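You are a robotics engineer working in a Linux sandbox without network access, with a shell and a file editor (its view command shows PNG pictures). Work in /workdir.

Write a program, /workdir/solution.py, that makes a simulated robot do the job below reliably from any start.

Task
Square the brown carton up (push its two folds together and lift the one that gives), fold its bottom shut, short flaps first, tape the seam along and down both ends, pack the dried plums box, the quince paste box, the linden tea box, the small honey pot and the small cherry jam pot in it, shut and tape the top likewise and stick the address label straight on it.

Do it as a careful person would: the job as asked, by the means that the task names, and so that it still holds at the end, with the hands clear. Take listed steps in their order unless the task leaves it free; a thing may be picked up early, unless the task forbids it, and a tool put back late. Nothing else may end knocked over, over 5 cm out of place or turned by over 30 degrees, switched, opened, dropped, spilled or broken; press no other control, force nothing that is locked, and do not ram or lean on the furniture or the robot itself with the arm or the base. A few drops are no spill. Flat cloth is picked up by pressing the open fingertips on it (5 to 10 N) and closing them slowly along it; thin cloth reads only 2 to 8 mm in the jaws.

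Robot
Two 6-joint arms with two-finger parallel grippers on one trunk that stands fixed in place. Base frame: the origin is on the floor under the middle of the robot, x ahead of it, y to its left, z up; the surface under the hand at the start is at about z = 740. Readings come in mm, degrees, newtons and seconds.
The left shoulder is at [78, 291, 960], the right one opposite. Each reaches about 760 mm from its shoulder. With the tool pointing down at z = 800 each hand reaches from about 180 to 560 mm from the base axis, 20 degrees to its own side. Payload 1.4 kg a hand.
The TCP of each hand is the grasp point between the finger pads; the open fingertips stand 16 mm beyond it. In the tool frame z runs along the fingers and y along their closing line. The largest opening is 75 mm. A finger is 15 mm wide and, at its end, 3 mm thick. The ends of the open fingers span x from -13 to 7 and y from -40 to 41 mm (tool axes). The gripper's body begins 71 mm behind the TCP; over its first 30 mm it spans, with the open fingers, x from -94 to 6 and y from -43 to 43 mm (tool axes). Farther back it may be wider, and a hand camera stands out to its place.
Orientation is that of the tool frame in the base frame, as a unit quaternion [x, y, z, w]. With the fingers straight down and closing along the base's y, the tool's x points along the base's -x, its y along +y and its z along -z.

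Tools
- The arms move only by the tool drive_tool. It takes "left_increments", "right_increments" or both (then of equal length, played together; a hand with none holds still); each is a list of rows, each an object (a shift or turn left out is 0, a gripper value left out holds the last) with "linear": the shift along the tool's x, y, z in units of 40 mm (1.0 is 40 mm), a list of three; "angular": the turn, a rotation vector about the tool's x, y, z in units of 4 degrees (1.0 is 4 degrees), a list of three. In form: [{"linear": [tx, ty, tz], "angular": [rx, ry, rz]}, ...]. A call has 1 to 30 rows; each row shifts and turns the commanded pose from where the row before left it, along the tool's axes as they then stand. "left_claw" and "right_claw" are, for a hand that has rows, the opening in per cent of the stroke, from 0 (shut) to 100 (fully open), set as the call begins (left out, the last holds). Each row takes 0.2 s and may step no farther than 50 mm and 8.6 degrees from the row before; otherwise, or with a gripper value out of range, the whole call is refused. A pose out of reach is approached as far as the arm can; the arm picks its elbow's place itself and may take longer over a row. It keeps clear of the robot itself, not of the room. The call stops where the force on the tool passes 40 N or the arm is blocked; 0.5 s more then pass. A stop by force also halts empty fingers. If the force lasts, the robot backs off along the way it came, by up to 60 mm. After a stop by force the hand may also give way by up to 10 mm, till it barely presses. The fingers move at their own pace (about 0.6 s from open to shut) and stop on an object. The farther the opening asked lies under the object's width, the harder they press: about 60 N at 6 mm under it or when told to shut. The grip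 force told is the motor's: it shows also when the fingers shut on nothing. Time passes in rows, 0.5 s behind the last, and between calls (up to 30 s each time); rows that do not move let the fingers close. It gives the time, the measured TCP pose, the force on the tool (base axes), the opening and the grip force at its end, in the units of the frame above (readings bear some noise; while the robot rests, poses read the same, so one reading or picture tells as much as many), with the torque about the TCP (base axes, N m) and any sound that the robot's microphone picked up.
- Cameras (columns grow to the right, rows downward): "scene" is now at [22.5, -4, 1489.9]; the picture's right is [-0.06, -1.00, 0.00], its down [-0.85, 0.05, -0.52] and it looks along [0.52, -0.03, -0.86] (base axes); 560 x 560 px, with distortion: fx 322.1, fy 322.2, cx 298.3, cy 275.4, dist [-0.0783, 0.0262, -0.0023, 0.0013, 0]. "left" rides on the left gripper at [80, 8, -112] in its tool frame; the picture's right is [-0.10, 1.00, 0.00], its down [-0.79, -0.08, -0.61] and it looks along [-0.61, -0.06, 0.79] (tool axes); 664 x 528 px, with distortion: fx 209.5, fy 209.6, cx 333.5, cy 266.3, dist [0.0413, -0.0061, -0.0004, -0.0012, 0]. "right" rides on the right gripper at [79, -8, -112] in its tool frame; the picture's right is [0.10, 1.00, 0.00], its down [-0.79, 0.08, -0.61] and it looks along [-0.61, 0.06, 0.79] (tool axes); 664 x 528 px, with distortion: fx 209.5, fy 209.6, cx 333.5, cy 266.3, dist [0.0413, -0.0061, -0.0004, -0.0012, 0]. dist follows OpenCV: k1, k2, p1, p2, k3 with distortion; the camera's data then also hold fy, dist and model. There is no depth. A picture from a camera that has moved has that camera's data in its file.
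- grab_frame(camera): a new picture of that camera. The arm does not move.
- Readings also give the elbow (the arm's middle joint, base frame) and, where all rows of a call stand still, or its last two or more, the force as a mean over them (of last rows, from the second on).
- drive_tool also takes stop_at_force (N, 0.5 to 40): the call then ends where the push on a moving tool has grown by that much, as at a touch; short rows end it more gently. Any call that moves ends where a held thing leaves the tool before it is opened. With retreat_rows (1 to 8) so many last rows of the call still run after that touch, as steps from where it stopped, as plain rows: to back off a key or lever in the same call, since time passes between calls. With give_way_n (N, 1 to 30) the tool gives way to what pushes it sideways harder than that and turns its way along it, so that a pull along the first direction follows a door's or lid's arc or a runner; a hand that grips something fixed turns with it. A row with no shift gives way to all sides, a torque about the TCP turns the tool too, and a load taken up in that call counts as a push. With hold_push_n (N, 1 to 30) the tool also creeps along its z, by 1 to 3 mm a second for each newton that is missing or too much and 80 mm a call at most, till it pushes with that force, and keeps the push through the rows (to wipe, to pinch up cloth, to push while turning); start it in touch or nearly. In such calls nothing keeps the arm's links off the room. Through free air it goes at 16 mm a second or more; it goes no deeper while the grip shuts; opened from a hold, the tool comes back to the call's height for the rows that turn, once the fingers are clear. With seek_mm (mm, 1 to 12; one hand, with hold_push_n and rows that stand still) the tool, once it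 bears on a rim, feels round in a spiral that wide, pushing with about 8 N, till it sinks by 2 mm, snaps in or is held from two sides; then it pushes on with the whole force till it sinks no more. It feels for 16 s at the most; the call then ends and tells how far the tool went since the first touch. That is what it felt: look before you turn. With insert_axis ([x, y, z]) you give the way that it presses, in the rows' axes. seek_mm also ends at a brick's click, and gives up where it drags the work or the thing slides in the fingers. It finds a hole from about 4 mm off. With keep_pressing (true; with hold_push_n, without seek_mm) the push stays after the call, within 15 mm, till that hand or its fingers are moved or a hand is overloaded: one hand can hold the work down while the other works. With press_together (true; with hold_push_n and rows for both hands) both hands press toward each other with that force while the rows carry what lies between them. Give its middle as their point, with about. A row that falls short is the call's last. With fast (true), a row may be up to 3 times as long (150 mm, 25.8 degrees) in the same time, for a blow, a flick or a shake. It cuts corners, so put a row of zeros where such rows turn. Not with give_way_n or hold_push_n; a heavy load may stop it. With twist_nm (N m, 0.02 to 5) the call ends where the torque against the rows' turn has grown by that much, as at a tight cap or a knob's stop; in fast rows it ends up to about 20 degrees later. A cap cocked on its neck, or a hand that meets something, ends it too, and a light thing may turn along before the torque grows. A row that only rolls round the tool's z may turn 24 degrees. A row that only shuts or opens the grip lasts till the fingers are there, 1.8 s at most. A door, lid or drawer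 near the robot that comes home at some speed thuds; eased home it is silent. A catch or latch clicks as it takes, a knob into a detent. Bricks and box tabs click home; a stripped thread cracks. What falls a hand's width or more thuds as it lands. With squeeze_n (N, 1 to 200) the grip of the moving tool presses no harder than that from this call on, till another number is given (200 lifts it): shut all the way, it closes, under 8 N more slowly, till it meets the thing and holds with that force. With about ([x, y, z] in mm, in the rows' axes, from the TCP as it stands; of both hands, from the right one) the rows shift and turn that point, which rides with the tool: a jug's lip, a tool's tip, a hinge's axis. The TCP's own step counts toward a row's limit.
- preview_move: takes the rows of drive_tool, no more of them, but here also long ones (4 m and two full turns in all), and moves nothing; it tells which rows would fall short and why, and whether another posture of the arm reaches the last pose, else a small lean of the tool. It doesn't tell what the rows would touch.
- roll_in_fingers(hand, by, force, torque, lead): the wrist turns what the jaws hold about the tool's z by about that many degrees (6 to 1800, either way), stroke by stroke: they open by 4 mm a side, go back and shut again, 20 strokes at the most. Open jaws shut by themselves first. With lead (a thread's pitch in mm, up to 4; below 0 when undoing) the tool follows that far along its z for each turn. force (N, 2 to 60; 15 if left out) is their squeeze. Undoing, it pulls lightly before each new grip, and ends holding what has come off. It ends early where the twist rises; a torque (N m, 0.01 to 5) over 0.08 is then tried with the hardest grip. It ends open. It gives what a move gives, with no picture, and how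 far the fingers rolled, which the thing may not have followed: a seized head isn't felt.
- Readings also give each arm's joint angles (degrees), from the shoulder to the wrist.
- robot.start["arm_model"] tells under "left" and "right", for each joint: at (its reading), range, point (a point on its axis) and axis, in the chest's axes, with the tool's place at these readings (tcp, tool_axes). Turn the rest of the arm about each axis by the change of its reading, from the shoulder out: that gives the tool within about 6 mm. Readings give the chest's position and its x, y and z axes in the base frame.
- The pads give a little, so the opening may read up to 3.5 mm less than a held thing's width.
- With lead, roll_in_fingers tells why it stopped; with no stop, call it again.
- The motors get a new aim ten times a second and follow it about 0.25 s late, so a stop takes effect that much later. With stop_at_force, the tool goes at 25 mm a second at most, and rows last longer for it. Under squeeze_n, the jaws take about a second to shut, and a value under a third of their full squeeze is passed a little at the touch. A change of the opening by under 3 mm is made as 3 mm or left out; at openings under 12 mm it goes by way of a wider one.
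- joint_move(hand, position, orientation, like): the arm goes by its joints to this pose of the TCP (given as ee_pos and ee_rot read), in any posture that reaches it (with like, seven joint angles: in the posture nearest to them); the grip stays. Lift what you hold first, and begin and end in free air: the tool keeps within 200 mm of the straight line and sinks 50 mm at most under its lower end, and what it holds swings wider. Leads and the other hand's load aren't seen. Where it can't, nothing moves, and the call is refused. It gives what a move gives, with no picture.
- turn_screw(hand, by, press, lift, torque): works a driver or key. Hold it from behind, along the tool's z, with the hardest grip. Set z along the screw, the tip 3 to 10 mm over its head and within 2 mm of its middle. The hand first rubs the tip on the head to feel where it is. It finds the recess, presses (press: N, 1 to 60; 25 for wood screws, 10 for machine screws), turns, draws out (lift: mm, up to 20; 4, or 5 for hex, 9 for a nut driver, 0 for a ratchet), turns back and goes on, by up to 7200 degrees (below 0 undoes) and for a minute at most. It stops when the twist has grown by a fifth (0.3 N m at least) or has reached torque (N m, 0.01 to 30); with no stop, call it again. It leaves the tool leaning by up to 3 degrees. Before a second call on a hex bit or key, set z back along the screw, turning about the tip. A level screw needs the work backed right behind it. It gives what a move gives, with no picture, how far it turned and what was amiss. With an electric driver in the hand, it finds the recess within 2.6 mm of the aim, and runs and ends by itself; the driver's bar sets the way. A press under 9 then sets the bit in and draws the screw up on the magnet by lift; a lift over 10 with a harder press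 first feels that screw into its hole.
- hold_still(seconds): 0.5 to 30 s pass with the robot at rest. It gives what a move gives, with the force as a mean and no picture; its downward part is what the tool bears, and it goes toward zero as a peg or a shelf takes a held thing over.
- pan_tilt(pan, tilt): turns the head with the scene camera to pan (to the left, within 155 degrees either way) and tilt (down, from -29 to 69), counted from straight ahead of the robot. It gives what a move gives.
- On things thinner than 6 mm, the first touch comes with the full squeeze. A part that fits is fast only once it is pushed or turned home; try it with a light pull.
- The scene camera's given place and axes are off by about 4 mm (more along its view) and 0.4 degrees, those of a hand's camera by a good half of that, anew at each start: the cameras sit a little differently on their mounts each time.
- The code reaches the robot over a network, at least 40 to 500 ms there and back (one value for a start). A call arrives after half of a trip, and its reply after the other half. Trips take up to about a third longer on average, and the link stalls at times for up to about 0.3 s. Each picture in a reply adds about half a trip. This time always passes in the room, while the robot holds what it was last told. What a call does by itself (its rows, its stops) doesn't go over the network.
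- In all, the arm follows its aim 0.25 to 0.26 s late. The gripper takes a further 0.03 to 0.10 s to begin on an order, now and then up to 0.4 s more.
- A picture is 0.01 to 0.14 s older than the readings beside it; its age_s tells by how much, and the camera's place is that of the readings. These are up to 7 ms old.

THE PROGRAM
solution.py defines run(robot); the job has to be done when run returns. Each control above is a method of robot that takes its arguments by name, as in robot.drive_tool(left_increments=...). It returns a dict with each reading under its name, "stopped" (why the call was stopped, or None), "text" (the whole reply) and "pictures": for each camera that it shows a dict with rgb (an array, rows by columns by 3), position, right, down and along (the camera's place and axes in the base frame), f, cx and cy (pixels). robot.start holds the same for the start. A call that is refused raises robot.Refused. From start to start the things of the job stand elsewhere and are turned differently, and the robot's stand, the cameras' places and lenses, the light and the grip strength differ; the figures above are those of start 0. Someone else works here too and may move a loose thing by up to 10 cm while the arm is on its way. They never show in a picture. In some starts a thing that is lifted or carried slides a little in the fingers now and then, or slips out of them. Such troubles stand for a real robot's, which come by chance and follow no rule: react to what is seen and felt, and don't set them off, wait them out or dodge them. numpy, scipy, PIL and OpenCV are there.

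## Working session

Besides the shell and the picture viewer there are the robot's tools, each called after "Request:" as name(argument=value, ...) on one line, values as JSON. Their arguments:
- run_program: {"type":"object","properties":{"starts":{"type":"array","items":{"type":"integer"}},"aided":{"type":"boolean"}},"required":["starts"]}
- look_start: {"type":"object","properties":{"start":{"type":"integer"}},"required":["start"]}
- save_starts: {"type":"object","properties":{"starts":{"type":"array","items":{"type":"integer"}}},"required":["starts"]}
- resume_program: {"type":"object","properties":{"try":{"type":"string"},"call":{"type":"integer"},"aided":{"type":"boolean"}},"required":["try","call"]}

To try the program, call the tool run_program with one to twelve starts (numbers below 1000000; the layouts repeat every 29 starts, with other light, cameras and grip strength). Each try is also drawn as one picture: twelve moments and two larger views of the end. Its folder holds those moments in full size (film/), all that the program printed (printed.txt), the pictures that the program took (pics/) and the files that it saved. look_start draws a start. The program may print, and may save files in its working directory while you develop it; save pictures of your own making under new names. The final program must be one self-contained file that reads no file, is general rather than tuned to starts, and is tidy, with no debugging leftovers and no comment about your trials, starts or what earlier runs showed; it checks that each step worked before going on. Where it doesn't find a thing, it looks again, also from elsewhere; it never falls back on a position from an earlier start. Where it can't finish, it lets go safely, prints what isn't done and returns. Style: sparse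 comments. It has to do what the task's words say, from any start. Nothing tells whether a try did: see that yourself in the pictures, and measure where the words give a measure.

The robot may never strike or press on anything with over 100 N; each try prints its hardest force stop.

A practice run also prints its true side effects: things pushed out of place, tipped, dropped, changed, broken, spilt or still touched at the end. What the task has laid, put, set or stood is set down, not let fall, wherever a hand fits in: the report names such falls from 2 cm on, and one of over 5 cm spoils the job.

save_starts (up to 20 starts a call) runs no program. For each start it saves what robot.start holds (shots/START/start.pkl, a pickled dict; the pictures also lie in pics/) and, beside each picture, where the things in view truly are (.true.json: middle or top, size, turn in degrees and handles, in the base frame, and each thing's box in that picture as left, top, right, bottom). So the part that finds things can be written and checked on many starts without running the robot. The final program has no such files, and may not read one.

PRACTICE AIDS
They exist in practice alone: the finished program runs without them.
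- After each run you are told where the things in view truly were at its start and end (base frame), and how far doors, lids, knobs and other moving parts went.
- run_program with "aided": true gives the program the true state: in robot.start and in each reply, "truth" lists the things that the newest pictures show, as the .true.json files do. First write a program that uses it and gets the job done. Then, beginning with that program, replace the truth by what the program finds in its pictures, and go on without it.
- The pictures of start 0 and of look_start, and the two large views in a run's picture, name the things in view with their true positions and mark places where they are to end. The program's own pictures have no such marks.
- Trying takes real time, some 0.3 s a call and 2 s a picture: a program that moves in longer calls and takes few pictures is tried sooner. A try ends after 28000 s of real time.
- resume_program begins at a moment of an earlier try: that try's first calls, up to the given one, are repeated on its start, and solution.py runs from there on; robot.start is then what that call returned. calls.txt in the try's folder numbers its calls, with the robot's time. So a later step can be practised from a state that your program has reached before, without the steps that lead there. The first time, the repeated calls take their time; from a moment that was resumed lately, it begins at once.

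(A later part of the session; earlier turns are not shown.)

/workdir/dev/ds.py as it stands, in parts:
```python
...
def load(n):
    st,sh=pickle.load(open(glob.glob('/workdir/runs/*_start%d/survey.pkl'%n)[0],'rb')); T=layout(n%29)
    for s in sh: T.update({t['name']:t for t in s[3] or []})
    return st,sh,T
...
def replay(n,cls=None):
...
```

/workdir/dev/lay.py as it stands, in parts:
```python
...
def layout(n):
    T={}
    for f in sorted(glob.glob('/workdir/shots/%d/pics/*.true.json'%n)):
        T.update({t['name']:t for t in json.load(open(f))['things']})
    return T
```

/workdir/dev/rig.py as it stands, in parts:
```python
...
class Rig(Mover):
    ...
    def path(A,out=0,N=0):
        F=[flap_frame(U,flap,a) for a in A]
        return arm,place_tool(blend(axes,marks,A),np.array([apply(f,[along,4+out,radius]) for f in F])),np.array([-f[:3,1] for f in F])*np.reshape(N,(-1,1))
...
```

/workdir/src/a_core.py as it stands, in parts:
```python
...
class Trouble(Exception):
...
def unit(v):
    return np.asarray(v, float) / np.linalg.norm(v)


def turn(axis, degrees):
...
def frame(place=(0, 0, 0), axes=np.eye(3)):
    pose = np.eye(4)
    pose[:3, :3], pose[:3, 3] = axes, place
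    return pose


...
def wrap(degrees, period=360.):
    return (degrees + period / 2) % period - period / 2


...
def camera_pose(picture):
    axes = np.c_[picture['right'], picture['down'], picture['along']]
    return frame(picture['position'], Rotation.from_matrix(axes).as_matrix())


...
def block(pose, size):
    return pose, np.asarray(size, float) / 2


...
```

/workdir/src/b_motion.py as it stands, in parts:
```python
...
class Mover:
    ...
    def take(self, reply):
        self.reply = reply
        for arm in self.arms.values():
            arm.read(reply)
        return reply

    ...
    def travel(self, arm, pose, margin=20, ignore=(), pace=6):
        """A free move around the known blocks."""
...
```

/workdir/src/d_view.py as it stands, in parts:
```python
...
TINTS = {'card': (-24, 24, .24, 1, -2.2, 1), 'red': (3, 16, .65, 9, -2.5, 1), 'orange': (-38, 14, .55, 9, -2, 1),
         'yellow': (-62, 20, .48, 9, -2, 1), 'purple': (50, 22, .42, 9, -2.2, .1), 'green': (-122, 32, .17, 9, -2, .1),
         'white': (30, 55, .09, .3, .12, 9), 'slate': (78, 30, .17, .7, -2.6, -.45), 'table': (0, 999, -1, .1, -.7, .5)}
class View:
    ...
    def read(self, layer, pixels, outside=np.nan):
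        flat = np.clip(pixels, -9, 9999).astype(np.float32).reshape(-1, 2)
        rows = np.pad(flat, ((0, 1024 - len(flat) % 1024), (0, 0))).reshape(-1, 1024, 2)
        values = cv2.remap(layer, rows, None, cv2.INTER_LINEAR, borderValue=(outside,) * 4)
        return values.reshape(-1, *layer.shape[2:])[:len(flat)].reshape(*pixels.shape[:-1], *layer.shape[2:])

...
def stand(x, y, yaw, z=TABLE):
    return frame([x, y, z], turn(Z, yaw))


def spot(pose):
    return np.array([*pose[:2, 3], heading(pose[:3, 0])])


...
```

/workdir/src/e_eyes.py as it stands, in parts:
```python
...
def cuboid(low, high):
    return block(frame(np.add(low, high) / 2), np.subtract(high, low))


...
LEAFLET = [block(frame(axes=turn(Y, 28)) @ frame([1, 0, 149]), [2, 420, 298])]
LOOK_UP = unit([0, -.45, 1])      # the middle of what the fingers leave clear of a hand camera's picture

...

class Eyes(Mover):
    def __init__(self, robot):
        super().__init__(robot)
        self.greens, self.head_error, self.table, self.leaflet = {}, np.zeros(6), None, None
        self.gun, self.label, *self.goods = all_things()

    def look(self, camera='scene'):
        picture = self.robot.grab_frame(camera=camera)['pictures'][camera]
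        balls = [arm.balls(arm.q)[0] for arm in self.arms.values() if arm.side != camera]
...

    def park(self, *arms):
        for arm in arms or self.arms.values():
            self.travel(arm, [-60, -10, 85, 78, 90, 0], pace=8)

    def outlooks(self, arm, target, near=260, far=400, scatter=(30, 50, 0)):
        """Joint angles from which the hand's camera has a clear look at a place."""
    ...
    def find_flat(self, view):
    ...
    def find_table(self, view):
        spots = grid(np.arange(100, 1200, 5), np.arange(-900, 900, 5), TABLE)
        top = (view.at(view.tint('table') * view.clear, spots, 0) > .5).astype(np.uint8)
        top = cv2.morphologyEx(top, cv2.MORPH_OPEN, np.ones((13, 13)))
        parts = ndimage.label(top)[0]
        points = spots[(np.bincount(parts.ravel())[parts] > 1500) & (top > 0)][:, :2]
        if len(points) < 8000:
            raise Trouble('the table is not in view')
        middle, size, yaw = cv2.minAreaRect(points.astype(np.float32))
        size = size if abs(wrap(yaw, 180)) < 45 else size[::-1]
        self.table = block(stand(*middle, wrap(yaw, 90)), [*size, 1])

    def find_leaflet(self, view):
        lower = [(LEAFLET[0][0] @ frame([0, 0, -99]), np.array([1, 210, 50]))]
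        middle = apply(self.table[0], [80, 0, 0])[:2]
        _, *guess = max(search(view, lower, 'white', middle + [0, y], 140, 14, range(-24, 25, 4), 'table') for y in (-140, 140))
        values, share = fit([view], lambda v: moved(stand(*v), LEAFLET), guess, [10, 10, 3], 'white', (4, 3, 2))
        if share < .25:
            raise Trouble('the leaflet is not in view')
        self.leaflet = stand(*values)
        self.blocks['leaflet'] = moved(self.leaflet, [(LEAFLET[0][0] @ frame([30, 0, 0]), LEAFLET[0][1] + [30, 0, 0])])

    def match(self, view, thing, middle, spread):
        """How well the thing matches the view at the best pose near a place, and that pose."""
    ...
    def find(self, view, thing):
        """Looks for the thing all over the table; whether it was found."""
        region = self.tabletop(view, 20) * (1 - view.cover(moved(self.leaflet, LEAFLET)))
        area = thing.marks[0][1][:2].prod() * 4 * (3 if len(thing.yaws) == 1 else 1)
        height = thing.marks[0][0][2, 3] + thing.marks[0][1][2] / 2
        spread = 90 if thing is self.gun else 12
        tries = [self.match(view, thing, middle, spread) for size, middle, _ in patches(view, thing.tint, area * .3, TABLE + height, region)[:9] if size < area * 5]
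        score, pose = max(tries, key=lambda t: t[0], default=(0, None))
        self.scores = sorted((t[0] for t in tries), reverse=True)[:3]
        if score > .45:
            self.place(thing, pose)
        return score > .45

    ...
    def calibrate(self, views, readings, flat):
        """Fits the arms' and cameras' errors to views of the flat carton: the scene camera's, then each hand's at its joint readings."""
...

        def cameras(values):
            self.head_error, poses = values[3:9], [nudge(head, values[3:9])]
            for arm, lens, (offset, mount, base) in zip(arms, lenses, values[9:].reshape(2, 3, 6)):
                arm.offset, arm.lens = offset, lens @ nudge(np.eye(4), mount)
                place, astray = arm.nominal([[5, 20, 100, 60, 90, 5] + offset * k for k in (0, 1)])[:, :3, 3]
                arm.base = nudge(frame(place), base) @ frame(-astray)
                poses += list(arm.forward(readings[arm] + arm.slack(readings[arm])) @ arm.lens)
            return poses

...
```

```bash
cd /workdir && cat runs/073_start12/solution.py; echo ------; cat runs/074_start12/solution.py; echo -----; cat runs/071_start12/solution.py; echo ----; cat dev/dry.py dev/last.sh dev/mont.py dev/lay.py; ls runs | tr '\n' ' '; ls /tmp/*.py /tmp/cal*
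```

```text
import sys; sys.path.insert(0,'/workdir/dev')
from rig import *
def run(robot):
    b=Rig(robot); L,R=b.left,b.right
    U=uframe(b.box()); t=b.truth.get('address label',dict(centre=[556,243,815],yaw=-90))
    F=frame(t['centre'],turn(Z,t['yaw']+90))@frame([-57,0,0])
    b.blocks.pop('label feeder',None); b.blocks['feeder']=[block(F@frame([83,0,-38]),[120,120,74])]
    H=frame([14,0,0],turn(Y,25)@pointing(X,Z))@frame([1,0,-15]); T=F@H
    b.grip(L,24); b.travel(L,frame([-35,0,0])@T,margin=10); b.settle(L); b.slide(L,T,mm=5); b.settle(L); b.rep(L)
    b.travel(R,viewpose(b,R,np.array([540,20,900.]),[510,243,835]))
    def see():
        for c in('right','left'):
            b.look(c)
            if 'address label' in b.truth: t=b.truth['address label']; log(c,{k:v for k,v in t.items() if k not in('box','name','size')})
        b.rep(L)
    see(); b.grip(L,0); see()
    b.slide(L,frame([-5,0,20])@T,mm=3); see()
    b.slide(L,frame([-10,0,50])@T,mm=4); see()
    b.slide(L,frame([-20,0,110])@T,mm=5); see(); b.wait(.5)
------
import sys; sys.path.insert(0,'/workdir/dev')
from rig import *
def run(robot):
    b=Rig(robot); L,R=b.left,b.right
    home(b,R); U=uframe(b.box()); W=U@frame([0,-33,52.3],turn(Z,180))   # x = along the label, away from the hand
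    def see(cams=('left',)):
        for c in cams:
            b.look(c)
            if 'address label' in b.truth: t=b.truth['address label']; log(c,apply(inverse(W),t['centre']),'yaw',wrap(t['yaw']+90-heading(W[:3,0]),180),t['tilt'],t['foot_top_z'])
        log('   tip',apply(inverse(W),apply(L.pose,[-1,0,15])))
    def at(h,dip=32): return W@frame([57-np.sqrt(96**2-min(h,66)**2),0,h],turn(Y,dip)@pointing(X,Z))@frame([1,0,-15])
    L.load=np.array([[-1+x,-12,70,30.] for x in(-15,15)])
    b.travel(L,at(100),margin=8); b.settle(L); L.load=np.zeros((0,4)); see(('scene','left'))
    b.slide(L,at(66),mm=4); b.settle(L); see()
    b.slide(L,at(55),at(45),at(35),mm=4); see()
    b.slide(L,at(25),at(15),at(6),mm=4); b.settle(L); see(('scene','left')); L.busy=True
    b.grip(R,0); pts=[[s,y,52.3] for s,y in((-10,-33),)]
    T=steady_pose(b,R,U,L.balls(L.aim),pts,lean=40)
    b.travel(R,frame([0,0,30])@T,margin=5); b.settle(R); b.slide(R,T,mm=5); b.push((R,[T]*4,np.outer([2,4,6,8],-Z))); see(('scene','left'))
    b.grip(L,10); see(); b.slide(L,W@frame([-30,0,4])@inverse(W)@at(6),mm=3); see(); b.slide(L,W@frame([-60,0,40])@inverse(W)@at(6)); see(('scene','left'))
    b.push((R,[T]*4,np.outer([6,4,2,0],-Z))); b.slide(R,frame([0,0,30])@T); home(b,R); see(('scene','left')); b.wait(.5)
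-----
import sys; sys.path.insert(0,'/workdir/dev')
from rig import *
def run(robot):
    b=Rig(robot); L,R=b.left,b.right
    b.mem["packed"]=1; b.world([]); U=uframe(b.box()); G=gunframe(b,b.mem['G'])
    an={f:86 for f in SHORT_FLAPS}; an.update({(0,1):40,(0,-1):0})
    at=lambda x,y,h:frame([x,y,U[2,3]],turn(Z,h))
    U=pinch_fold(b,(0,-1),U,at(500,-140,148),at(468,-112,139),an)
    b.wait(.5); log('TWO',b.n)
    U=shut(b,U); b.wait(.5); pickgun(b,G,BACK); tape(b,U); putgun(b,G); home(b); b.box(); b.wait(.5)
----
"""dry run of solution.py: python3 dev/dry.py RUN CALL  (or START -)"""
import sys,os,pickle,glob,re,json; sys.path[:0]=['/workdir/src','/workdir/dev','/workdir']
os.makedirs('/tmp/dry',exist_ok=True); os.chdir('/tmp/dry')
from rig import *
run,call=sys.argv[1:3]; n=12 if call!='-' else run
st=pickle.load(open('/workdir/shots/%s/start.pkl'%n,'rb'))
truth=json.load(open('/workdir/shots/%s/pics/000_scene.true.json'%n))['things']; rec=None
if call!='-':
    d=glob.glob('/workdir/runs/%03d_*'%int(run))[0]
    l=[l for l in open(d+'/calls.txt') if re.match(r'\s*%s\b'%call,l)][0]; t=float(re.findall(r'[\d.]+',l)[1])
    recs=pickle.load(open(d+'/state.pkl','rb')); rec=min(recs[::-1],key=lambda r:abs(r[0]-t))
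    if abs(rec[0]-t)>.06: print('NO STATE at',l.strip(),'nearest',rec[0])
    if 'blocks' in pickle.loads(rec[2])[1]: truth=[]
    else: truth=[t for t in truth if 'gun' not in t['name']]
st['truth']=truth
class Mock:
    start=st
    class Refused(Exception): pass
    def grab_frame(s,camera): return st
    def hold_still(s,**k): return st
    def drive_tool(s,**k): return dict(st,stopped=None,text='')
    preview_move=joint_move=drive_tool; pan_tilt=hold_still
Rig.dry=[rec]
import solution
try: solution.run(Mock()); print('dry ok')
except Trouble as e:
    import traceback; fr=traceback.extract_tb(e.__traceback__); print('TROUBLE',e,[(os.path.basename(f.filename),f.lineno) for f in fr[1:]])
    tb=e.__traceback__
    while tb.tb_next: tb=tb.tb_next
    L=tb.tb_frame.f_locals
    for k in('poses','pose'):
        if k in L and 'arm' in L:
            p=np.reshape(L[k],(-1,4,4)); q,r=L['arm'].joints(p); print('row',r.argmin(),'of',len(r),'q',q[r.argmin()],'at',p[r.argmin()][:3,3]); break
#!/bin/bash
# usage: last.sh 'sed-selection of scene pics' [cols] [crop] [scale]
cd /workdir; R=$(ls -d runs/* | tail -1); echo $R; cut -c1-200 $R/log.txt | tail -n ${N:-60}; tail -5 $R/printed.txt
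python3 dev/mont.py $(ls -v $R/pics/*${C:-scene}.png | grep -v 000_ | sed -n "${1:-p}") -c ${2:-3} -s ${4:-1.3} -b ${3:-170,80,450,320}
import sys
from PIL import Image, ImageDraw
def mont(files,out,cols=3,crop=None,scale=1.0):
    ims=[Image.open(f).convert('RGB') for f in files]
    if crop: ims=[i.crop(crop) for i in ims]
    if scale!=1: ims=[i.resize((int(i.width*scale),int(i.height*scale)),Image.LANCZOS) for i in ims]
    w=max(i.width for i in ims);h=max(i.height for i in ims);cols=min(cols,len(ims))
    W=Image.new('RGB',(w*cols,h*((len(ims)+cols-1)//cols)))
    for k,(i,f) in enumerate(zip(ims,files)):
        ImageDraw.Draw(i).text((3,3),f.split('/')[-1][:-4],fill=(255,255,0))
        W.paste(i,((k%cols)*w,(k//cols)*h))
    W.save(out)
if __name__=='__main__':
    import argparse
    a=argparse.ArgumentParser();a.add_argument('f',nargs='+');a.add_argument('-c',type=int,default=3);a.add_argument('-s',type=float,default=1);a.add_argument('-b');a.add_argument('-o',default='/workdir/dev/m.png')
    a=a.parse_args();mont(a.f,a.o,a.c,tuple(map(int,a.b.split(','))) if a.b else None,a.s)
import json,glob,pickle
def layout(n):
    T={}
    for f in sorted(glob.glob('/workdir/shots/%d/pics/*.true.json'%n)):
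        T.update({t['name']:t for t in json.load(open(f))['things']})
    return T
003_start12 004_start12 005_start12 005_start41 006_start12 007_start12 008_start12 009_start12 010_start12 011_start12 012_start6 013_start6 014_start6 015_start6 016_start6 017_start12 018_start12 019_start12 020_start12 021_start12 022_start12 023_start12 024_start12 025_start12 026_start12 027_start12 028_start12 029_start12 030_start12 031_start12 032_start12 033_start12 034_start12 035_start12 036_start12 037_start12 038_start12 039_start12 040_start12 041_start12 042_start12 043_start12 044_start12 045_start12 046_start12 047_start12 048_start12 049_start12 050_start12 051_start12 052_start12 053_start12 054_start12 055_start12 056_start12 057_start12 058_start12 059_start12 060_start12 061_start12 062_start12 063_start12 064_start12 065_start12 066_start12 067_start12 068_start12 069_start12 070_start12 071_start12 072_start12 073_start12 074_start12 075_start11 075_start13 075_start15 075_start3 075_start5 075_start8 /tmp/cal11.pkl
/tmp/cal13.pkl
/tmp/cal15.pkl
/tmp/cal3.pkl
/tmp/cal5.pkl
/tmp/cal8.pkl
/tmp/s1.py
/tmp/s2.py
/tmp/scan.py
/tmp/t1.py
/tmp/t2.py
/tmp/t3.py
/tmp/t4.py
/tmp/t5.py
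/tmp/t6.py
/tmp/t7.py
/tmp/t8.py
```

```bash
cd /workdir && cat dev/layouts.py; cat /tmp/t3.py; cat > /tmp/l1.py <<'E'
import sys; sys.path[:0]=['/workdir/src','/workdir/dev']
from lay import layout
import numpy as np
for n in range(29):
    T=layout(n); o=['%2d'%n]
    for k,nm in (('C','brown carton'),('L','leaflet'),('G','red tape gun'),('F','label feeder'),('pl','dried plums box'),('te','linden tea box'),('qu','quince paste box'),('ho','small honey pot'),('ch','small cherry jam pot')):
        t=T.get(nm)
        o.append('%s(%4.0f,%4.0f,%4.0f)'%(k,*t['centre'][:2],t['yaw']) if t and k not in('ho','ch') else '%s(%4.0f,%4.0f)'%(k,*t['centre'][:2]) if t else k+' -')
    print(*o)
print(sorted(set(k for n in range(29) for k in layout(n))))
E
python3 /tmp/l1.py
```

```text
import json,glob,numpy as np,cv2,sys
def things(s):
    T={}
    for f in glob.glob('/workdir/shots/%d/pics/*.true.json'%s):
        d=json.load(open(f))
        for t in d.get('things',d): T[t['name']]=t
    return T
def rect(c,size,yaw):
    a=np.radians(yaw); R=np.array([[np.cos(a),-np.sin(a)],[np.sin(a),np.cos(a)]])
    return np.array(c[:2])+(np.array([[1,1],[1,-1],[-1,-1],[-1,1]])*np.array(size[:2])/2)@R.T,R
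if __name__=='__main__':
    k=.25; ims=[]
    for s in range(29):
        im=np.full((150,320,3),255,np.uint8); T=things(s)
        px=lambda p:np.int32(np.c_[160-np.atleast_2d(p)[:,1]*k,150-(np.atleast_2d(p)[:,0]-200)*k]*8)
        cv2.line(im,(0,int(150-55*k)),(320,int(150-55*k)),(200,200,200))
        for n,t in T.items():
            if n=='brown carton inside':
                _,R=rect(t['top'],[1,1],t['yaw']); c=np.array(t['top'][:2])+R@[75,45]
                cv2.fillPoly(im,[px(rect(c,[370,252],t['yaw'])[0])],(120,170,210),cv2.LINE_AA,3)
                cv2.fillPoly(im,[px(rect(c,[370,100],t['yaw'])[0])],(80,130,180),cv2.LINE_AA,3)
                cv2.circle(im,tuple(px(c+R@[185,0])[0]),24,(0,0,255),-1,cv2.LINE_AA,3)
        for n,t in T.items():
            if 'carton' in n: continue
            if 'gun' in n:
                _,R=rect(t['centre'],[1,1],t['yaw']); o=np.array(t['centre'][:2])-R@[66.7,17.7]
                cv2.circle(im,tuple(px(o+R@[100,26])[0]),int(55*k*8),(0,120,255),-1,cv2.LINE_AA,3)
                cv2.polylines(im,[px(o+np.array([[-87,0],[100,0],[206,-33]])@R.T)],False,(0,0,200),5,cv2.LINE_AA,3)
            elif 'pot' in n: cv2.circle(im,tuple(px(t['centre'][:2])[0]),int(26*k*8),(0,200,220) if 'honey' in n else(0,0,120),-1,cv2.LINE_AA,3)
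            else:
                col={'plums':(150,50,120),'quince':(0,200,220),'tea':(60,160,60),'feeder':(60,60,60)}
                c=next((v for kk,v in col.items() if kk in n),None)
                if c: cv2.fillPoly(im,[px(rect(t['centre'],t['size'],t['yaw'])[0])],c,cv2.LINE_AA,3)
                else: cv2.polylines(im,[px(rect(t['centre'],t['size'],t['yaw'])[0])],True,(255,0,0),1,cv2.LINE_AA,3)
        cv2.putText(im,str(s),(3,14),0,.5,(0,0,0)); cv2.rectangle(im,(0,0),(319,149),(0,0,0)); ims.append(im)
    ims.append(np.full_like(im,255))
    cv2.imwrite('/workdir/dev/m.png',np.vstack([np.hstack(ims[i:i+5]) for i in range(0,30,5)]))
import sys; sys.path[:0]=['/workdir/dev']
from ds import *
for n in SETS:
    b,shots,T=replay(n); t=time.time(); v=shots[0][2]; b.find_table(v); K=b.find_flat(v); K0=flat_truth(T)
    l0={h:a.lens for h,a in b.arms.items()}
    K,share=cal(b,shots,K); print(n,'cal',spot(inverse(K0)@K),'share %.2f'%share,'head',b.head_error,'%.1fs'%(time.time()-t))
    for h,a in b.arms.items():
        r=[]
        for arm,q,v in shots:
            if arm is a:
                p0=v.pose; x,s=fit([v],lambda x:moved(K,FLAT),np.zeros(6),[3,3,3,1,1,1],'card',(4,3,2),lambda x:[nudge(p0,x)],worth=200)
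                tool=gap(p0@inverse(a.lens),v.pose@inverse(a.lens)); r.append(tool); v.pose=p0
        r=np.array(r); print('   ',h[0],a.offset,gap(np.eye(4),inverse(l0[h])@a.lens)[:3],'res',np.sqrt((r**2).mean(0)))
    q=np.array([[10,30,90,40,80,20.],[-60,10,100,60,100,-50]]); assert abs(a.joints(a.forward(q))[0]-q).max()<.1
    pickle.dump((b.arms,b.head_error,K,[s[2].pose for s in shots]),open('/tmp/cal%d.pkl'%n,'wb'))
 0 C - L - G - F( 576, 240, -90) pl( 410, 225, -85) te( 520, 415,   4) qu( 409, 451,-122) ho( 363,-496) ch( 503,-535)
 1 C( 524, 113,-123) L - G( 512,-224,  -5) F - pl( 486, 342,  99) te( 537, 465, 151) qu( 699, 216,-153) ho( 392,-477) ch( 723,-375)
 2 C( 433,  69, -90) L - G - F - pl( 402, 268, -91) te( 484, 496, 130) qu( 707, 418, 114) ho( 420,-479) ch( 565,-423)
 3 C( 440,  54,-112) L - G( 444,-322,  -1) F( 488, 312, -65) pl( 316, 279, 106) te( 401, 542,  60) qu( 619, 395, -72) ho( 635,-436) ch( 338,-526)
 4 C( 359,  86, -60) L - G - F( 454, 309, -87) pl( 343, 301, -89) te( 479, 465,-162) qu( 321, 521,  31) ho( 449,-499) ch( 556,-445)
 5 C( 498,  47, -92) L - G( 614,-301,  -2) F - pl( 448, 500,  -7) te( 710, 478,  44) qu( 471, 289,  47) ho( 500,-443) ch( 714, -96)
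 6 C( 463,  11, -97) L - G( 520,-357,  13) F( 550, 290,-102) pl( 415, 216, 133) te( 691, 184, 124) qu( 590, 430,  40) ho( 400,-522) ch( 490,-545)
 7 C - L - G( 439,-263,   0) F( 530, 268, -93) pl( 375, 251,  65) te( 383, 431, -27) qu( 270, 281, 139) ho( 368,-474) ch( 499,-382)
 8 C - L - G - F - pl( 476, 333, 145) te( 659, 579,  60) qu( 468, 520,-143) ho( 516,-415) ch( 607,-409)
 9 C( 434,  42, -89) L - G( 482,-301,   4) F - pl( 336, 253,-143) te( 638, 394, -62) qu( 405, 446, 116) ho( 524,-448) ch( 409,-434)
10 C( 435, -42, -72) L - G( 427,-371,  -5) F( 454, 263, -59) pl( 318, 258, 110) te( 596,  84,-118) qu( 392, 409, 172) ho( 398,-514) ch( 587,-544)
11 C - L - G( 467,-266,  13) F( 552, 230, -83) pl( 468, 407, 172) te( 331, 278,-173) qu( 368, 446,-112) ho( 305,-484) ch( 598,-526)
12 C( 440,  25, -90) L - G( 456,-341,   2) F( 576, 240, -90) pl( 327, 244,  77) te( 530, 435,-176) qu( 357, 420,  -6) ho( 483,-488) ch( 563,-473)
13 C( 315, 115,  -6) L - G( 354,-221,   6) F( 450, 336,-117) pl( 590, 415,  67) te( 307, 414, 170) qu( 294, 310, -41) ho( 464,-412) ch( 349,-470)
14 C( 466,  81, -87) L - G( 491,-248,   2) F - pl( 504, 277,  36) te( 657, 101, -60) qu( 523, 457,  22) ho( 433,-446) ch( 647,-485)
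15 C - L - G( 484,-238,   0) F - pl( 389, 380,-169) te( 629, 479, -46) qu( 501, 403, -19) ho( 547,-460) ch( 535,-361)
16 C( 498,  72, -78) L - G - F - pl( 553, 241,   5) te( 673, 446,  89) qu( 471, 438,  37) ho( 508,-472) ch( 726,-435)
17 C( 359,  65, -75) L - G( 451,-272,  15) F( 565, 250, -99) pl( 602,  45, -69) te( 486, 449,  15) qu( 385, 268, 144) ho( 451,-452) ch( 351,-517)
18 C( 430,  60, -80) L - G( 455,-268,  -3) F( 512, 300, -52) pl( 628,  38, -55) te( 344, 299, -22) qu( 426, 465,-122) ho( 377,-461) ch( 670,-117)
19 C( 454,  14,-103) L - G( 495,-351,   0) F( 595, 251, -59) pl( 419, 219,-165) te( 579, 419,  75) qu( 356, 320, 167) ho( 421,-495) ch( 539,-537)
20 C - L - G( 455,-291,   2) F( 576, 290, -90) pl( 330, 182, -84) te( 468, 495,  -5) qu( 322, 408, 123) ho( 321,-427) ch( 548,-443)
21 C( 402,  90, -58) L - G( 469,-224,  -6) F( 526, 323, -89) pl( 392, 307, 111) te( 386, 567,  12) qu( 647, 463,-134) ho( 322,-353) ch( 447,-396)
22 C( 424, 102, -79) L - G( 430,-245,   0) F - pl( 616, 484,  60) te( 338, 283,  22) qu( 346, 516,-166) ho( 594,-412) ch( 484,-415)
23 C( 460,  13, -84) L - G( 438,-329,   1) F - pl( 345, 222, -66) te( 681, 377, -51) qu( 352, 384, -79) ho( 398,-563) ch( 637,-111)
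24 C - L - G( 533,-229,   8) F - pl( 403, 308,  21) te( 544, 433, -66) qu( 406, 393, 169) ho( 565,-479) ch( 581,-386)
25 C( 340,  53, -68) L - G( 424,-285,  -2) F( 580, 298, -92) pl( 586,  13,  73) te( 407, 266, 138) qu( 332, 406, 154) ho( 283,-414) ch( 428,-501)
26 C( 478,  82,-118) L - G( 500,-253, -16) F - pl( 327, 310, -40) te( 441, 300, 151) qu( 367, 570, 109) ho( 633, -50) ch( 458,-464)
27 C( 435, -19, -87) L - G( 433,-343,   3) F( 548, 246,-122) pl( 367, 317,  90) te( 406, 500, -19) qu( 365, 209, 147) ho( 338,-480) ch( 706,-431)
28 C( 402,  63, -59) L - G( 412,-305,  -6) F( 563, 277, -85) pl( 410, 269,  41) te( 469, 417,-125) qu( 296, 293, 124) ho( 368,-485) ch( 573,-508)
['address label', 'brown carton', 'brown carton back bottom flap', 'brown carton back top flap', 'brown carton back wall', 'brown carton front bottom flap', 'brown carton front top flap', 'brown carton inside', 'brown carton left bottom flap', 'brown carton left top flap', 'brown carton left wall', 'brown carton right bottom flap', 'brown carton right top flap', 'brown carton right wall', 'dried plums box', 'label feeder', 'linden tea box', 'quince paste box', 'red tape gun', 'small cherry jam pot', 'small honey pot']
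```

View /workdir/start0/pics/000_scene.png

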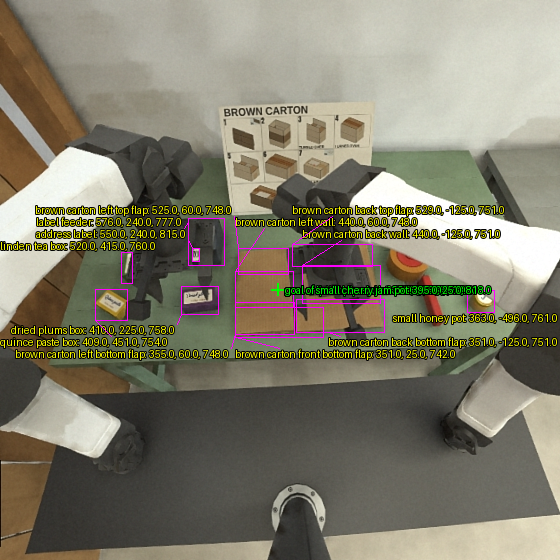

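```bash
cd /workdir && df -h . | tail -1; du -sh runs shots pics; ls runs/075_start3 runs/075_start3/pics | head -40; ls runs/071_start12/pics | wc -l; ls runs/071_start12/shot* | wc -l; head -5 runs/075_start3/calls.txt; cat runs/075_start3/printed.txt; cat runs/075_start3/pics/$(ls runs/075_start3/pics | grep json | sed -n 5p) | head -c 600; ls pics
```

```text
/dev/vda        252G  3.1G   79G   4% /
1.6G	runs
123M	shots
4.0K	pics
runs/075_start3:
calls.txt
film
film.png
pics
printed.txt
solution.py
survey.pkl

runs/075_start3/pics:
000_left.json
000_left.png
000_right.json
000_right.png
000_scene.json
000_scene.png
009_scene.json
009_scene.png
014_left.json
014_left.png
019_left.json
019_left.png
024_left.json
024_left.png
029_left.json
029_left.png
034_left.json
034_left.png
039_left.json
039_left.png
043_left.json
043_left.png
048_left.json
048_left.png
053_left.json
053_left.png
060_right.json
060_right.png
065_right.json
065_right.png
24
12
1 0.1 s preview_move
2 3.0 s drive_tool
3 3.8 s joint_move
4 3.9 s preview_move
5 6.8 s drive_tool
10 123
{"position": [386.1, 214.7, 978.4], "right": [0.0022, 0.6952, -0.7188], "down": [0.9161, 0.2868, 0.2801], "along": [0.4009, -0.6591, -0.6362], "f": 209.5, "cx": 333.5, "cy": 266.3, "fy": 209.6, "dist": [0.0413, -0.0061, -0.0004, -0.0012, 0], "model": "radial", "age_s": 0.015}
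```

```bash
cd /workdir && python3 - <<'E'
import pickle,glob
c,p,T,h,truth=pickle.load(open('runs/071_start12/shot05.pkl','rb'))
print(c,{k:v for k,v in p.items() if k!='rgb'})
for t in truth: print({k:v for k,v in t.items() if k!='box'})
E
tail -3 runs/071_start12/calls.txt | cut -c1-200; awk '{print $3}' runs/071_start12/calls.txt | sort | uniq -c | sort -rn | head
```

```text
scene {'position': array([  12.4,   -2.1, 1481. ]), 'right': array([-3.970e-02, -9.992e-01,  2.000e-04]), 'down': array([-0.9182,  0.0364, -0.3945]), 'along': array([ 0.3942, -0.0158, -0.9189]), 'f': 272.8, 'cx': 298.3, 'cy': 275.4, 'fy': 272.8, 'dist': array([-0.0783,  0.0262, -0.0023,  0.0013,  0.    ]), 'model': 'radial', 'age_s': 0.024}
{'name': 'brown carton', 'centre': [515.0, -67.0, 792.0], 'size': [220.0, 101.0, 4.0], 'yaw': -43.0, 'tilt': 90, 'foot_top_z': [742.0, 843.0]}
{'name': 'dried plums box', 'centre': [518.0, -128.0, 765.0], 'size': [85.0, 52.0, 36.0], 'yaw': 136.0, 'tilt': 0, 'foot_top_z': [747.0, 783.0]}
{'name': 'quince paste box', 'centre': [495.0, -117.0, 804.0], 'size': [75.0, 48.0, 28.0], 'yaw': -42.0, 'tilt': 10, 'foot_top_z': [783.0, 824.0]}
{'name': 'linden tea box', 'centre': [481.0, -182.0, 767.0], 'size': [75.0, 50.0, 40.0], 'yaw': 143.0, 'tilt': 0, 'foot_top_z': [747.0, 787.0]}
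{'name': 'small honey pot', 'centre': [466.0, -79.0, 772.0], 'size': [52.0, 52.0, 43.0], 'yaw': -150.0, 'tilt': 82, 'foot_top_z': [732.0, 811.0]}
{'name': 'address label', 'centre': [556.0, 243.0, 815.0], 'size': [76.0, 114.0, 0.0], 'yaw': -90.0, 'tilt': 0, 'foot_top_z': [815.0, 816.0]}
{'name': 'brown carton left top flap', 'centre': [409.0, -73.0, 839.0], 'handles': [[431.0, -93.0, 839.0]], 'moves': 'turns', 'axis': [0.68, 0.74, 0.0], 'pivot': [381.0, -47.0, 839.0], 'now': 90.0, 'shut_open': [90.0, 0.0]}
{'name': 'brown carton left wall', 'centre': [381.0, -47.0, 792.0], 'moves': 'turns', 'axis': [0.0, 0.0, -1.0], 'pivot': [331.0, -103.0, 792.0], 'now': 89.5, 'shut_open': [90.0, 0.0]}
{'name': 'brown carton front top flap', 'centre': [489.0, -95.0, 843.0], 'handles': [[468.0, -116.0, 844.0]], 'moves': 'turns', 'axis': [0.73, -0.68, 0.0], 'pivot': [515.0, -67.0, 843.0], 'now': 89.3, 'shut_open': [90.0, 0.0]}
{'name': 'brown carton back top flap', 'centre': [437.0, -152.0, 843.0], 'handles': [[457.0, -130.0, 843.0]], 'moves': 'turns', 'axis': [-0.73, 0.68, 0.0], 'pivot': [411.0, -180.0, 843.0], 'now': 90.3, 'shut_open': [90.0, 0.0]}
{'name': 'brown carton back wall', 'centre': [411.0, -180.0, 792.0], 'moves': 'turns', 'axis': [0.0, 0.0, -1.0], 'pivot': [492.0, -253.0, 792.0], 'now': 90.5, 'shut_open': [90.0, 0.0]}
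{'name': 'brown carton right top flap', 'centre': [516.0, -174.0, 839.0], 'handles': [[494.0, -154.0, 839.0]], 'moves': 'turns', 'axis': [-0.68, -0.74, 0.0], 'pivot': [545.0, -199.0, 839.0], 'now': 90.0, 'shut_open': [90.0, 0.0]}
{'name': 'brown carton right wall', 'centre': [544.0, -200.0, 792.0], 'moves': 'turns', 'axis': [0.0, 0.0, -1.0], 'pivot': [594.0, -143.0, 792.0], 'now': 89.5, 'shut_open': [90.0, 0.0]}
{'name': 'label feeder', 'centre': [576.0, 240.0, 777.0], 'size': [120.0, 118.0, 75.0], 'yaw': -90.0, 'tilt': 0, 'foot_top_z': [740.0, 815.0]}
{'name': 'leaflet', 'centre': [799.0, -50.0, 873.0], 'size': [420.0, 193.0, 265.0], 'yaw': -90.0, 'tilt': 0, 'foot_top_z': [740.0, 1005.0]}
{'name': 'red tape gun', 'centre': [345.0, -502.0, 769.0], 'size': [307.0, 125.0, 58.0], 'yaw': -100.0, 'tilt': 0, 'foot_top_z': [740.0, 798.0], 'handles': [[344.0, -407.0, 769.0]]}
1014 1449.5 s drive_tool
1015 1449.9 s grab_frame
1016 1451.4 s hold_still
   1016 s
```

```bash
cd /workdir && python3 - <<'E'
import re
s=open('src/e_eyes.py').read()
s=s.replace("LOOK_UP = unit([0, -.45, 1])","LOOK_UP = unit([0, -.37, 1])")
s=s.replace("'purple': (50, 22, .42, 9, -2.2, .1)","'purple': (50, 22, .42, 9, -2.2, .1)")
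s=s.replace("""        self.scores = sorted((t[0] for t in tries), reverse=True)[:3]
""","")
s=s.replace("""        cameras(values)
        return stand(*values[:3]), share
""","""        cameras(values if share > .6 else values * 0)
        for arm in arms:
            arm.aim = arm.q
        return stand(*values[:3]) if share > .6 else None

    def survey(self):
        \"\"\"Finds the table and calibrates on the flat carton, whose pose it returns.\"\"\"
        self.blocks['things'] = [cuboid([150, -700, TABLE], [900, 700, TABLE + 80])]
        self.blocks['leaflet'] = [block(frame([560, 0, TABLE], turn(Y, 35)) @ frame([50, 0, 170]), [100, 900, 340])]
        self.park()
        self.seek('the table', lambda view: self.find_table(view) and self.find_leaflet(view), hands=False)
        for _ in range(3):
            flat, views, readings = self.seek('the flat carton', self.find_flat, hands=False), [], {}
            for arm in self.arms.values():
                for q in diverse(self.outlooks(arm, flat[:3, 3]), arm.aim, 9):
                    self.travel(arm, q, pace=8)
                    views.append(self.look(arm.side))
                    readings.setdefault(arm, []).append(arm.read_q)
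                self.park(arm)
            views.insert(0, self.look())
            again = self.find_flat(views[0])
            if again is not None and np.abs(gap(flat, again)).max() < 5:
                flat = self.calibrate(views, {arm: np.array(q) for arm, q in readings.items()}, again)
                if flat is not None:
                    return flat
        raise Trouble('the cameras do not agree on the flat carton')
""")
s=s.replace("""        if len(points) < 8000:
            raise Trouble('the table is not in view')
        middle, size, yaw = cv2.minAreaRect(points.astype(np.float32))
        size = size if abs(wrap(yaw, 180)) < 45 else size[::-1]
        self.table = block(stand(*middle, wrap(yaw, 90)), [*size, 1])
""","""        if len(points) < 8000:
            return None
        middle, size, yaw = cv2.minAreaRect(points.astype(np.float32))
        size = size if abs(wrap(yaw, 180)) < 45 else size[::-1]
        self.table = block(stand(*middle, wrap(yaw, 90)), [*size, 1])
        self.blocks['table'] = [block(self.table[0] @ frame(-Z * 50), [*size, 100])]
        return True
""")
s=s.replace("""        if share < .25:
            raise Trouble('the leaflet is not in view')
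""","""        if share < .25:
            return None
""")
s=s.replace("""LEAFLET[0][1] + [30, 0, 0])])
""","""LEAFLET[0][1] + [30, 0, 0])])
        return True
""")
s=s.replace("""    def park(self, *arms):""","""    def seek(self, name, finder, hands=True):
        \"\"\"Hands pictures to the finder until it finds something: with the head turned this way and that, then from the hands.\"\"\"
        for pan, tilt in ((0, 56), (0, 56), (14, 52), (-14, 60)):
            if (pan, tilt) != self.head:
                self.take(self.robot.pan_tilt(pan=pan, tilt=tilt))
                self.head = pan, tilt
            found = finder(self.look())
            if found is not None:
                return found
        for y in (400, -400, 150, -150) if hands else ():
            arm = self.left if y > 0 else self.right
            for q in diverse(self.outlooks(arm, [self.table[0][0, 3] - 120, y, TABLE], 330, 450), arm.aim, 2):
                self.travel(arm, q)
                found = finder(self.look(arm.side))
                if found is not None:
                    return found
        raise Trouble('%s is not in view' % name)

    def park(self, *arms):""")
s=s.replace("""        self.greens, self.head_error, self.table, self.leaflet = {}, np.zeros(6), None, None
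""","""        self.greens, self.head, self.head_error, self.table, self.leaflet = {}, None, np.zeros(6), None, None
""")
s=s.replace("""class Eyes(Mover):""","""def diverse(postures, start, count):
    \"\"\"Some of the postures that differ most, in an order that is short to go through.\"\"\"
    scaled, picked = postures / [20, 20, 25, 25, 20, 50], []
    for _ in range(min(count, len(postures))):
        picked.append(np.linalg.norm(scaled[:, None] - scaled[picked], axis=-1).min(1).argmax() if picked else
                      np.abs(scaled - scaled.mean(0)).sum(1).argmin())
    while picked:
        start = postures[picked.pop(np.abs(postures[picked] - start).max(1).argmin())]
        yield start


class Eyes(Mover):""")
open('src/e_eyes.py','w').write(s)
E
cat > dev/spy.py <<'E'
"""dev harness: logging, truth, shots, checkpoints and resume"""
import sys,pickle,glob,traceback,time,os; sys.path[:0]=['/workdir/src','/workdir/dev']
import numpy as np,cv2
np.set_printoptions(precision=1,suppress=True,linewidth=190)
LOG=None
def log(*a):
    global LOG
    LOG=LOG or open('log.txt','w'); print(*a,file=LOG,flush=True)
class Spy:
    def __init__(s,robot): s.real=robot; s.start=robot.start; s.Refused=robot.Refused; s.n=0; s.truth={}; s.last=robot.start; s.time=robot.start['time']; s.see(robot.start)
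    def see(s,r): s.truth.update({t['name']:t for t in r.get('truth') or []})
    def __getattr__(s,name):
        def call(**k):
            r=getattr(s.real,name)(**k); s.n+=1; s.last=r; s.time=r.get('time',s.time)
            if name not in('preview_move','grab_frame'):
                extra=[l for l in r['text'].split('\n') if l and not l.startswith(('left_','right_','time','chest','head','left joints','right joints','stops so far'))]
                extra=[l for l in extra if 'rip' not in l or 'snap' in l]
                if extra: log('   TEXT',s.n,*[e[:150] for e in extra])
            return r
        return call
def pack_picture(p): return dict(p,rgb=cv2.imencode('.png',np.asarray(p['rgb']))[1])
def unpack_picture(p): return dict(p,rgb=cv2.imdecode(p['rgb'],1))
E
cat > solution.py <<'E'
import sys; sys.path[:0]=['/workdir/src','/workdir/dev']
from spy import *
from e_eyes import *
class J(Eyes):
    shots=[]
    def look(s,c='scene'):
        v=super().look(c); g=s.robot.last; p=g['pictures'][c]
        s.shots.append((c,p,{h:(a.read_q,a.read_pose,a.width) for h,a in s.arms.items()},g.get('truth')))
        if c!='scene': a=s.arms[c]; log(c,gap(a.read_pose@a.lens,camera_pose(p)),p['age_s'])
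        return v
def run(robot):
    t0=time.time(); b=J(Spy(robot))
    try:
        flat=b.survey(); log(spot(flat),b.left.offset,b.right.offset); b.look()
    finally:
        st=dict(robot.start); st.pop('truth',None)
        pickle.dump((st,b.shots),open('survey.pkl','wb')); print('%.0f'%(time.time()-t0))
E
cat > /tmp/t9.py <<'E'
import sys; sys.path[:0]=['/workdir/dev']
from ds import *
b,shots,T=replay(3); v=shots[0][2]; print(b.find_table(v),b.find_leaflet(v)); K=b.find_flat(v)
b.blocks['things'] = [cuboid([150, -700, TABLE], [900, 700, TABLE + 80])]
for a in b.arms.values():
    q=b.outlooks(a,K[:3,3]); print(len(q)); print(np.array(list(diverse(q,a.aim,9))).round())
E
python3 /tmp/t9.py
```

```text
True True
204
[[ 13.  -3. 122.  36.  63. -86.]
 [ 29.  39.  64.  74.  66. -90.]
 [ 75.  38.  67.  73. 126. -91.]
 [ 70.  -3. 143.  11. 130. -91.]
 [ 38.  31.  89.  49.  87.  24.]
 [ 20.  57.  51.  77.  54.  49.]
 [ -0.  16. 116.  48.  42. 105.]
 [  9. -39. 153.  34.  73. 104.]
 [ 59.  -3. 134.  23. 115.  98.]]
218
[[-25.   6. 133.  47.  42.   2.]
 [ 33.  17. 100.  41.  83. -10.]
 [ 37. -34. 144.  34.  89. -53.]
 [ 67.   6. 141.  -8. 117. -93.]
 [ 77.  46.  76.  76. 135. -81.]
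 [ 14.  49.  62.  78.  55.  86.]
 [ 48.  27.  85.  63. 113. 107.]
 [ 62. -20. 142.  32. 116. 101.]
 [  4. -33. 164.  11.  57. 105.]]
```

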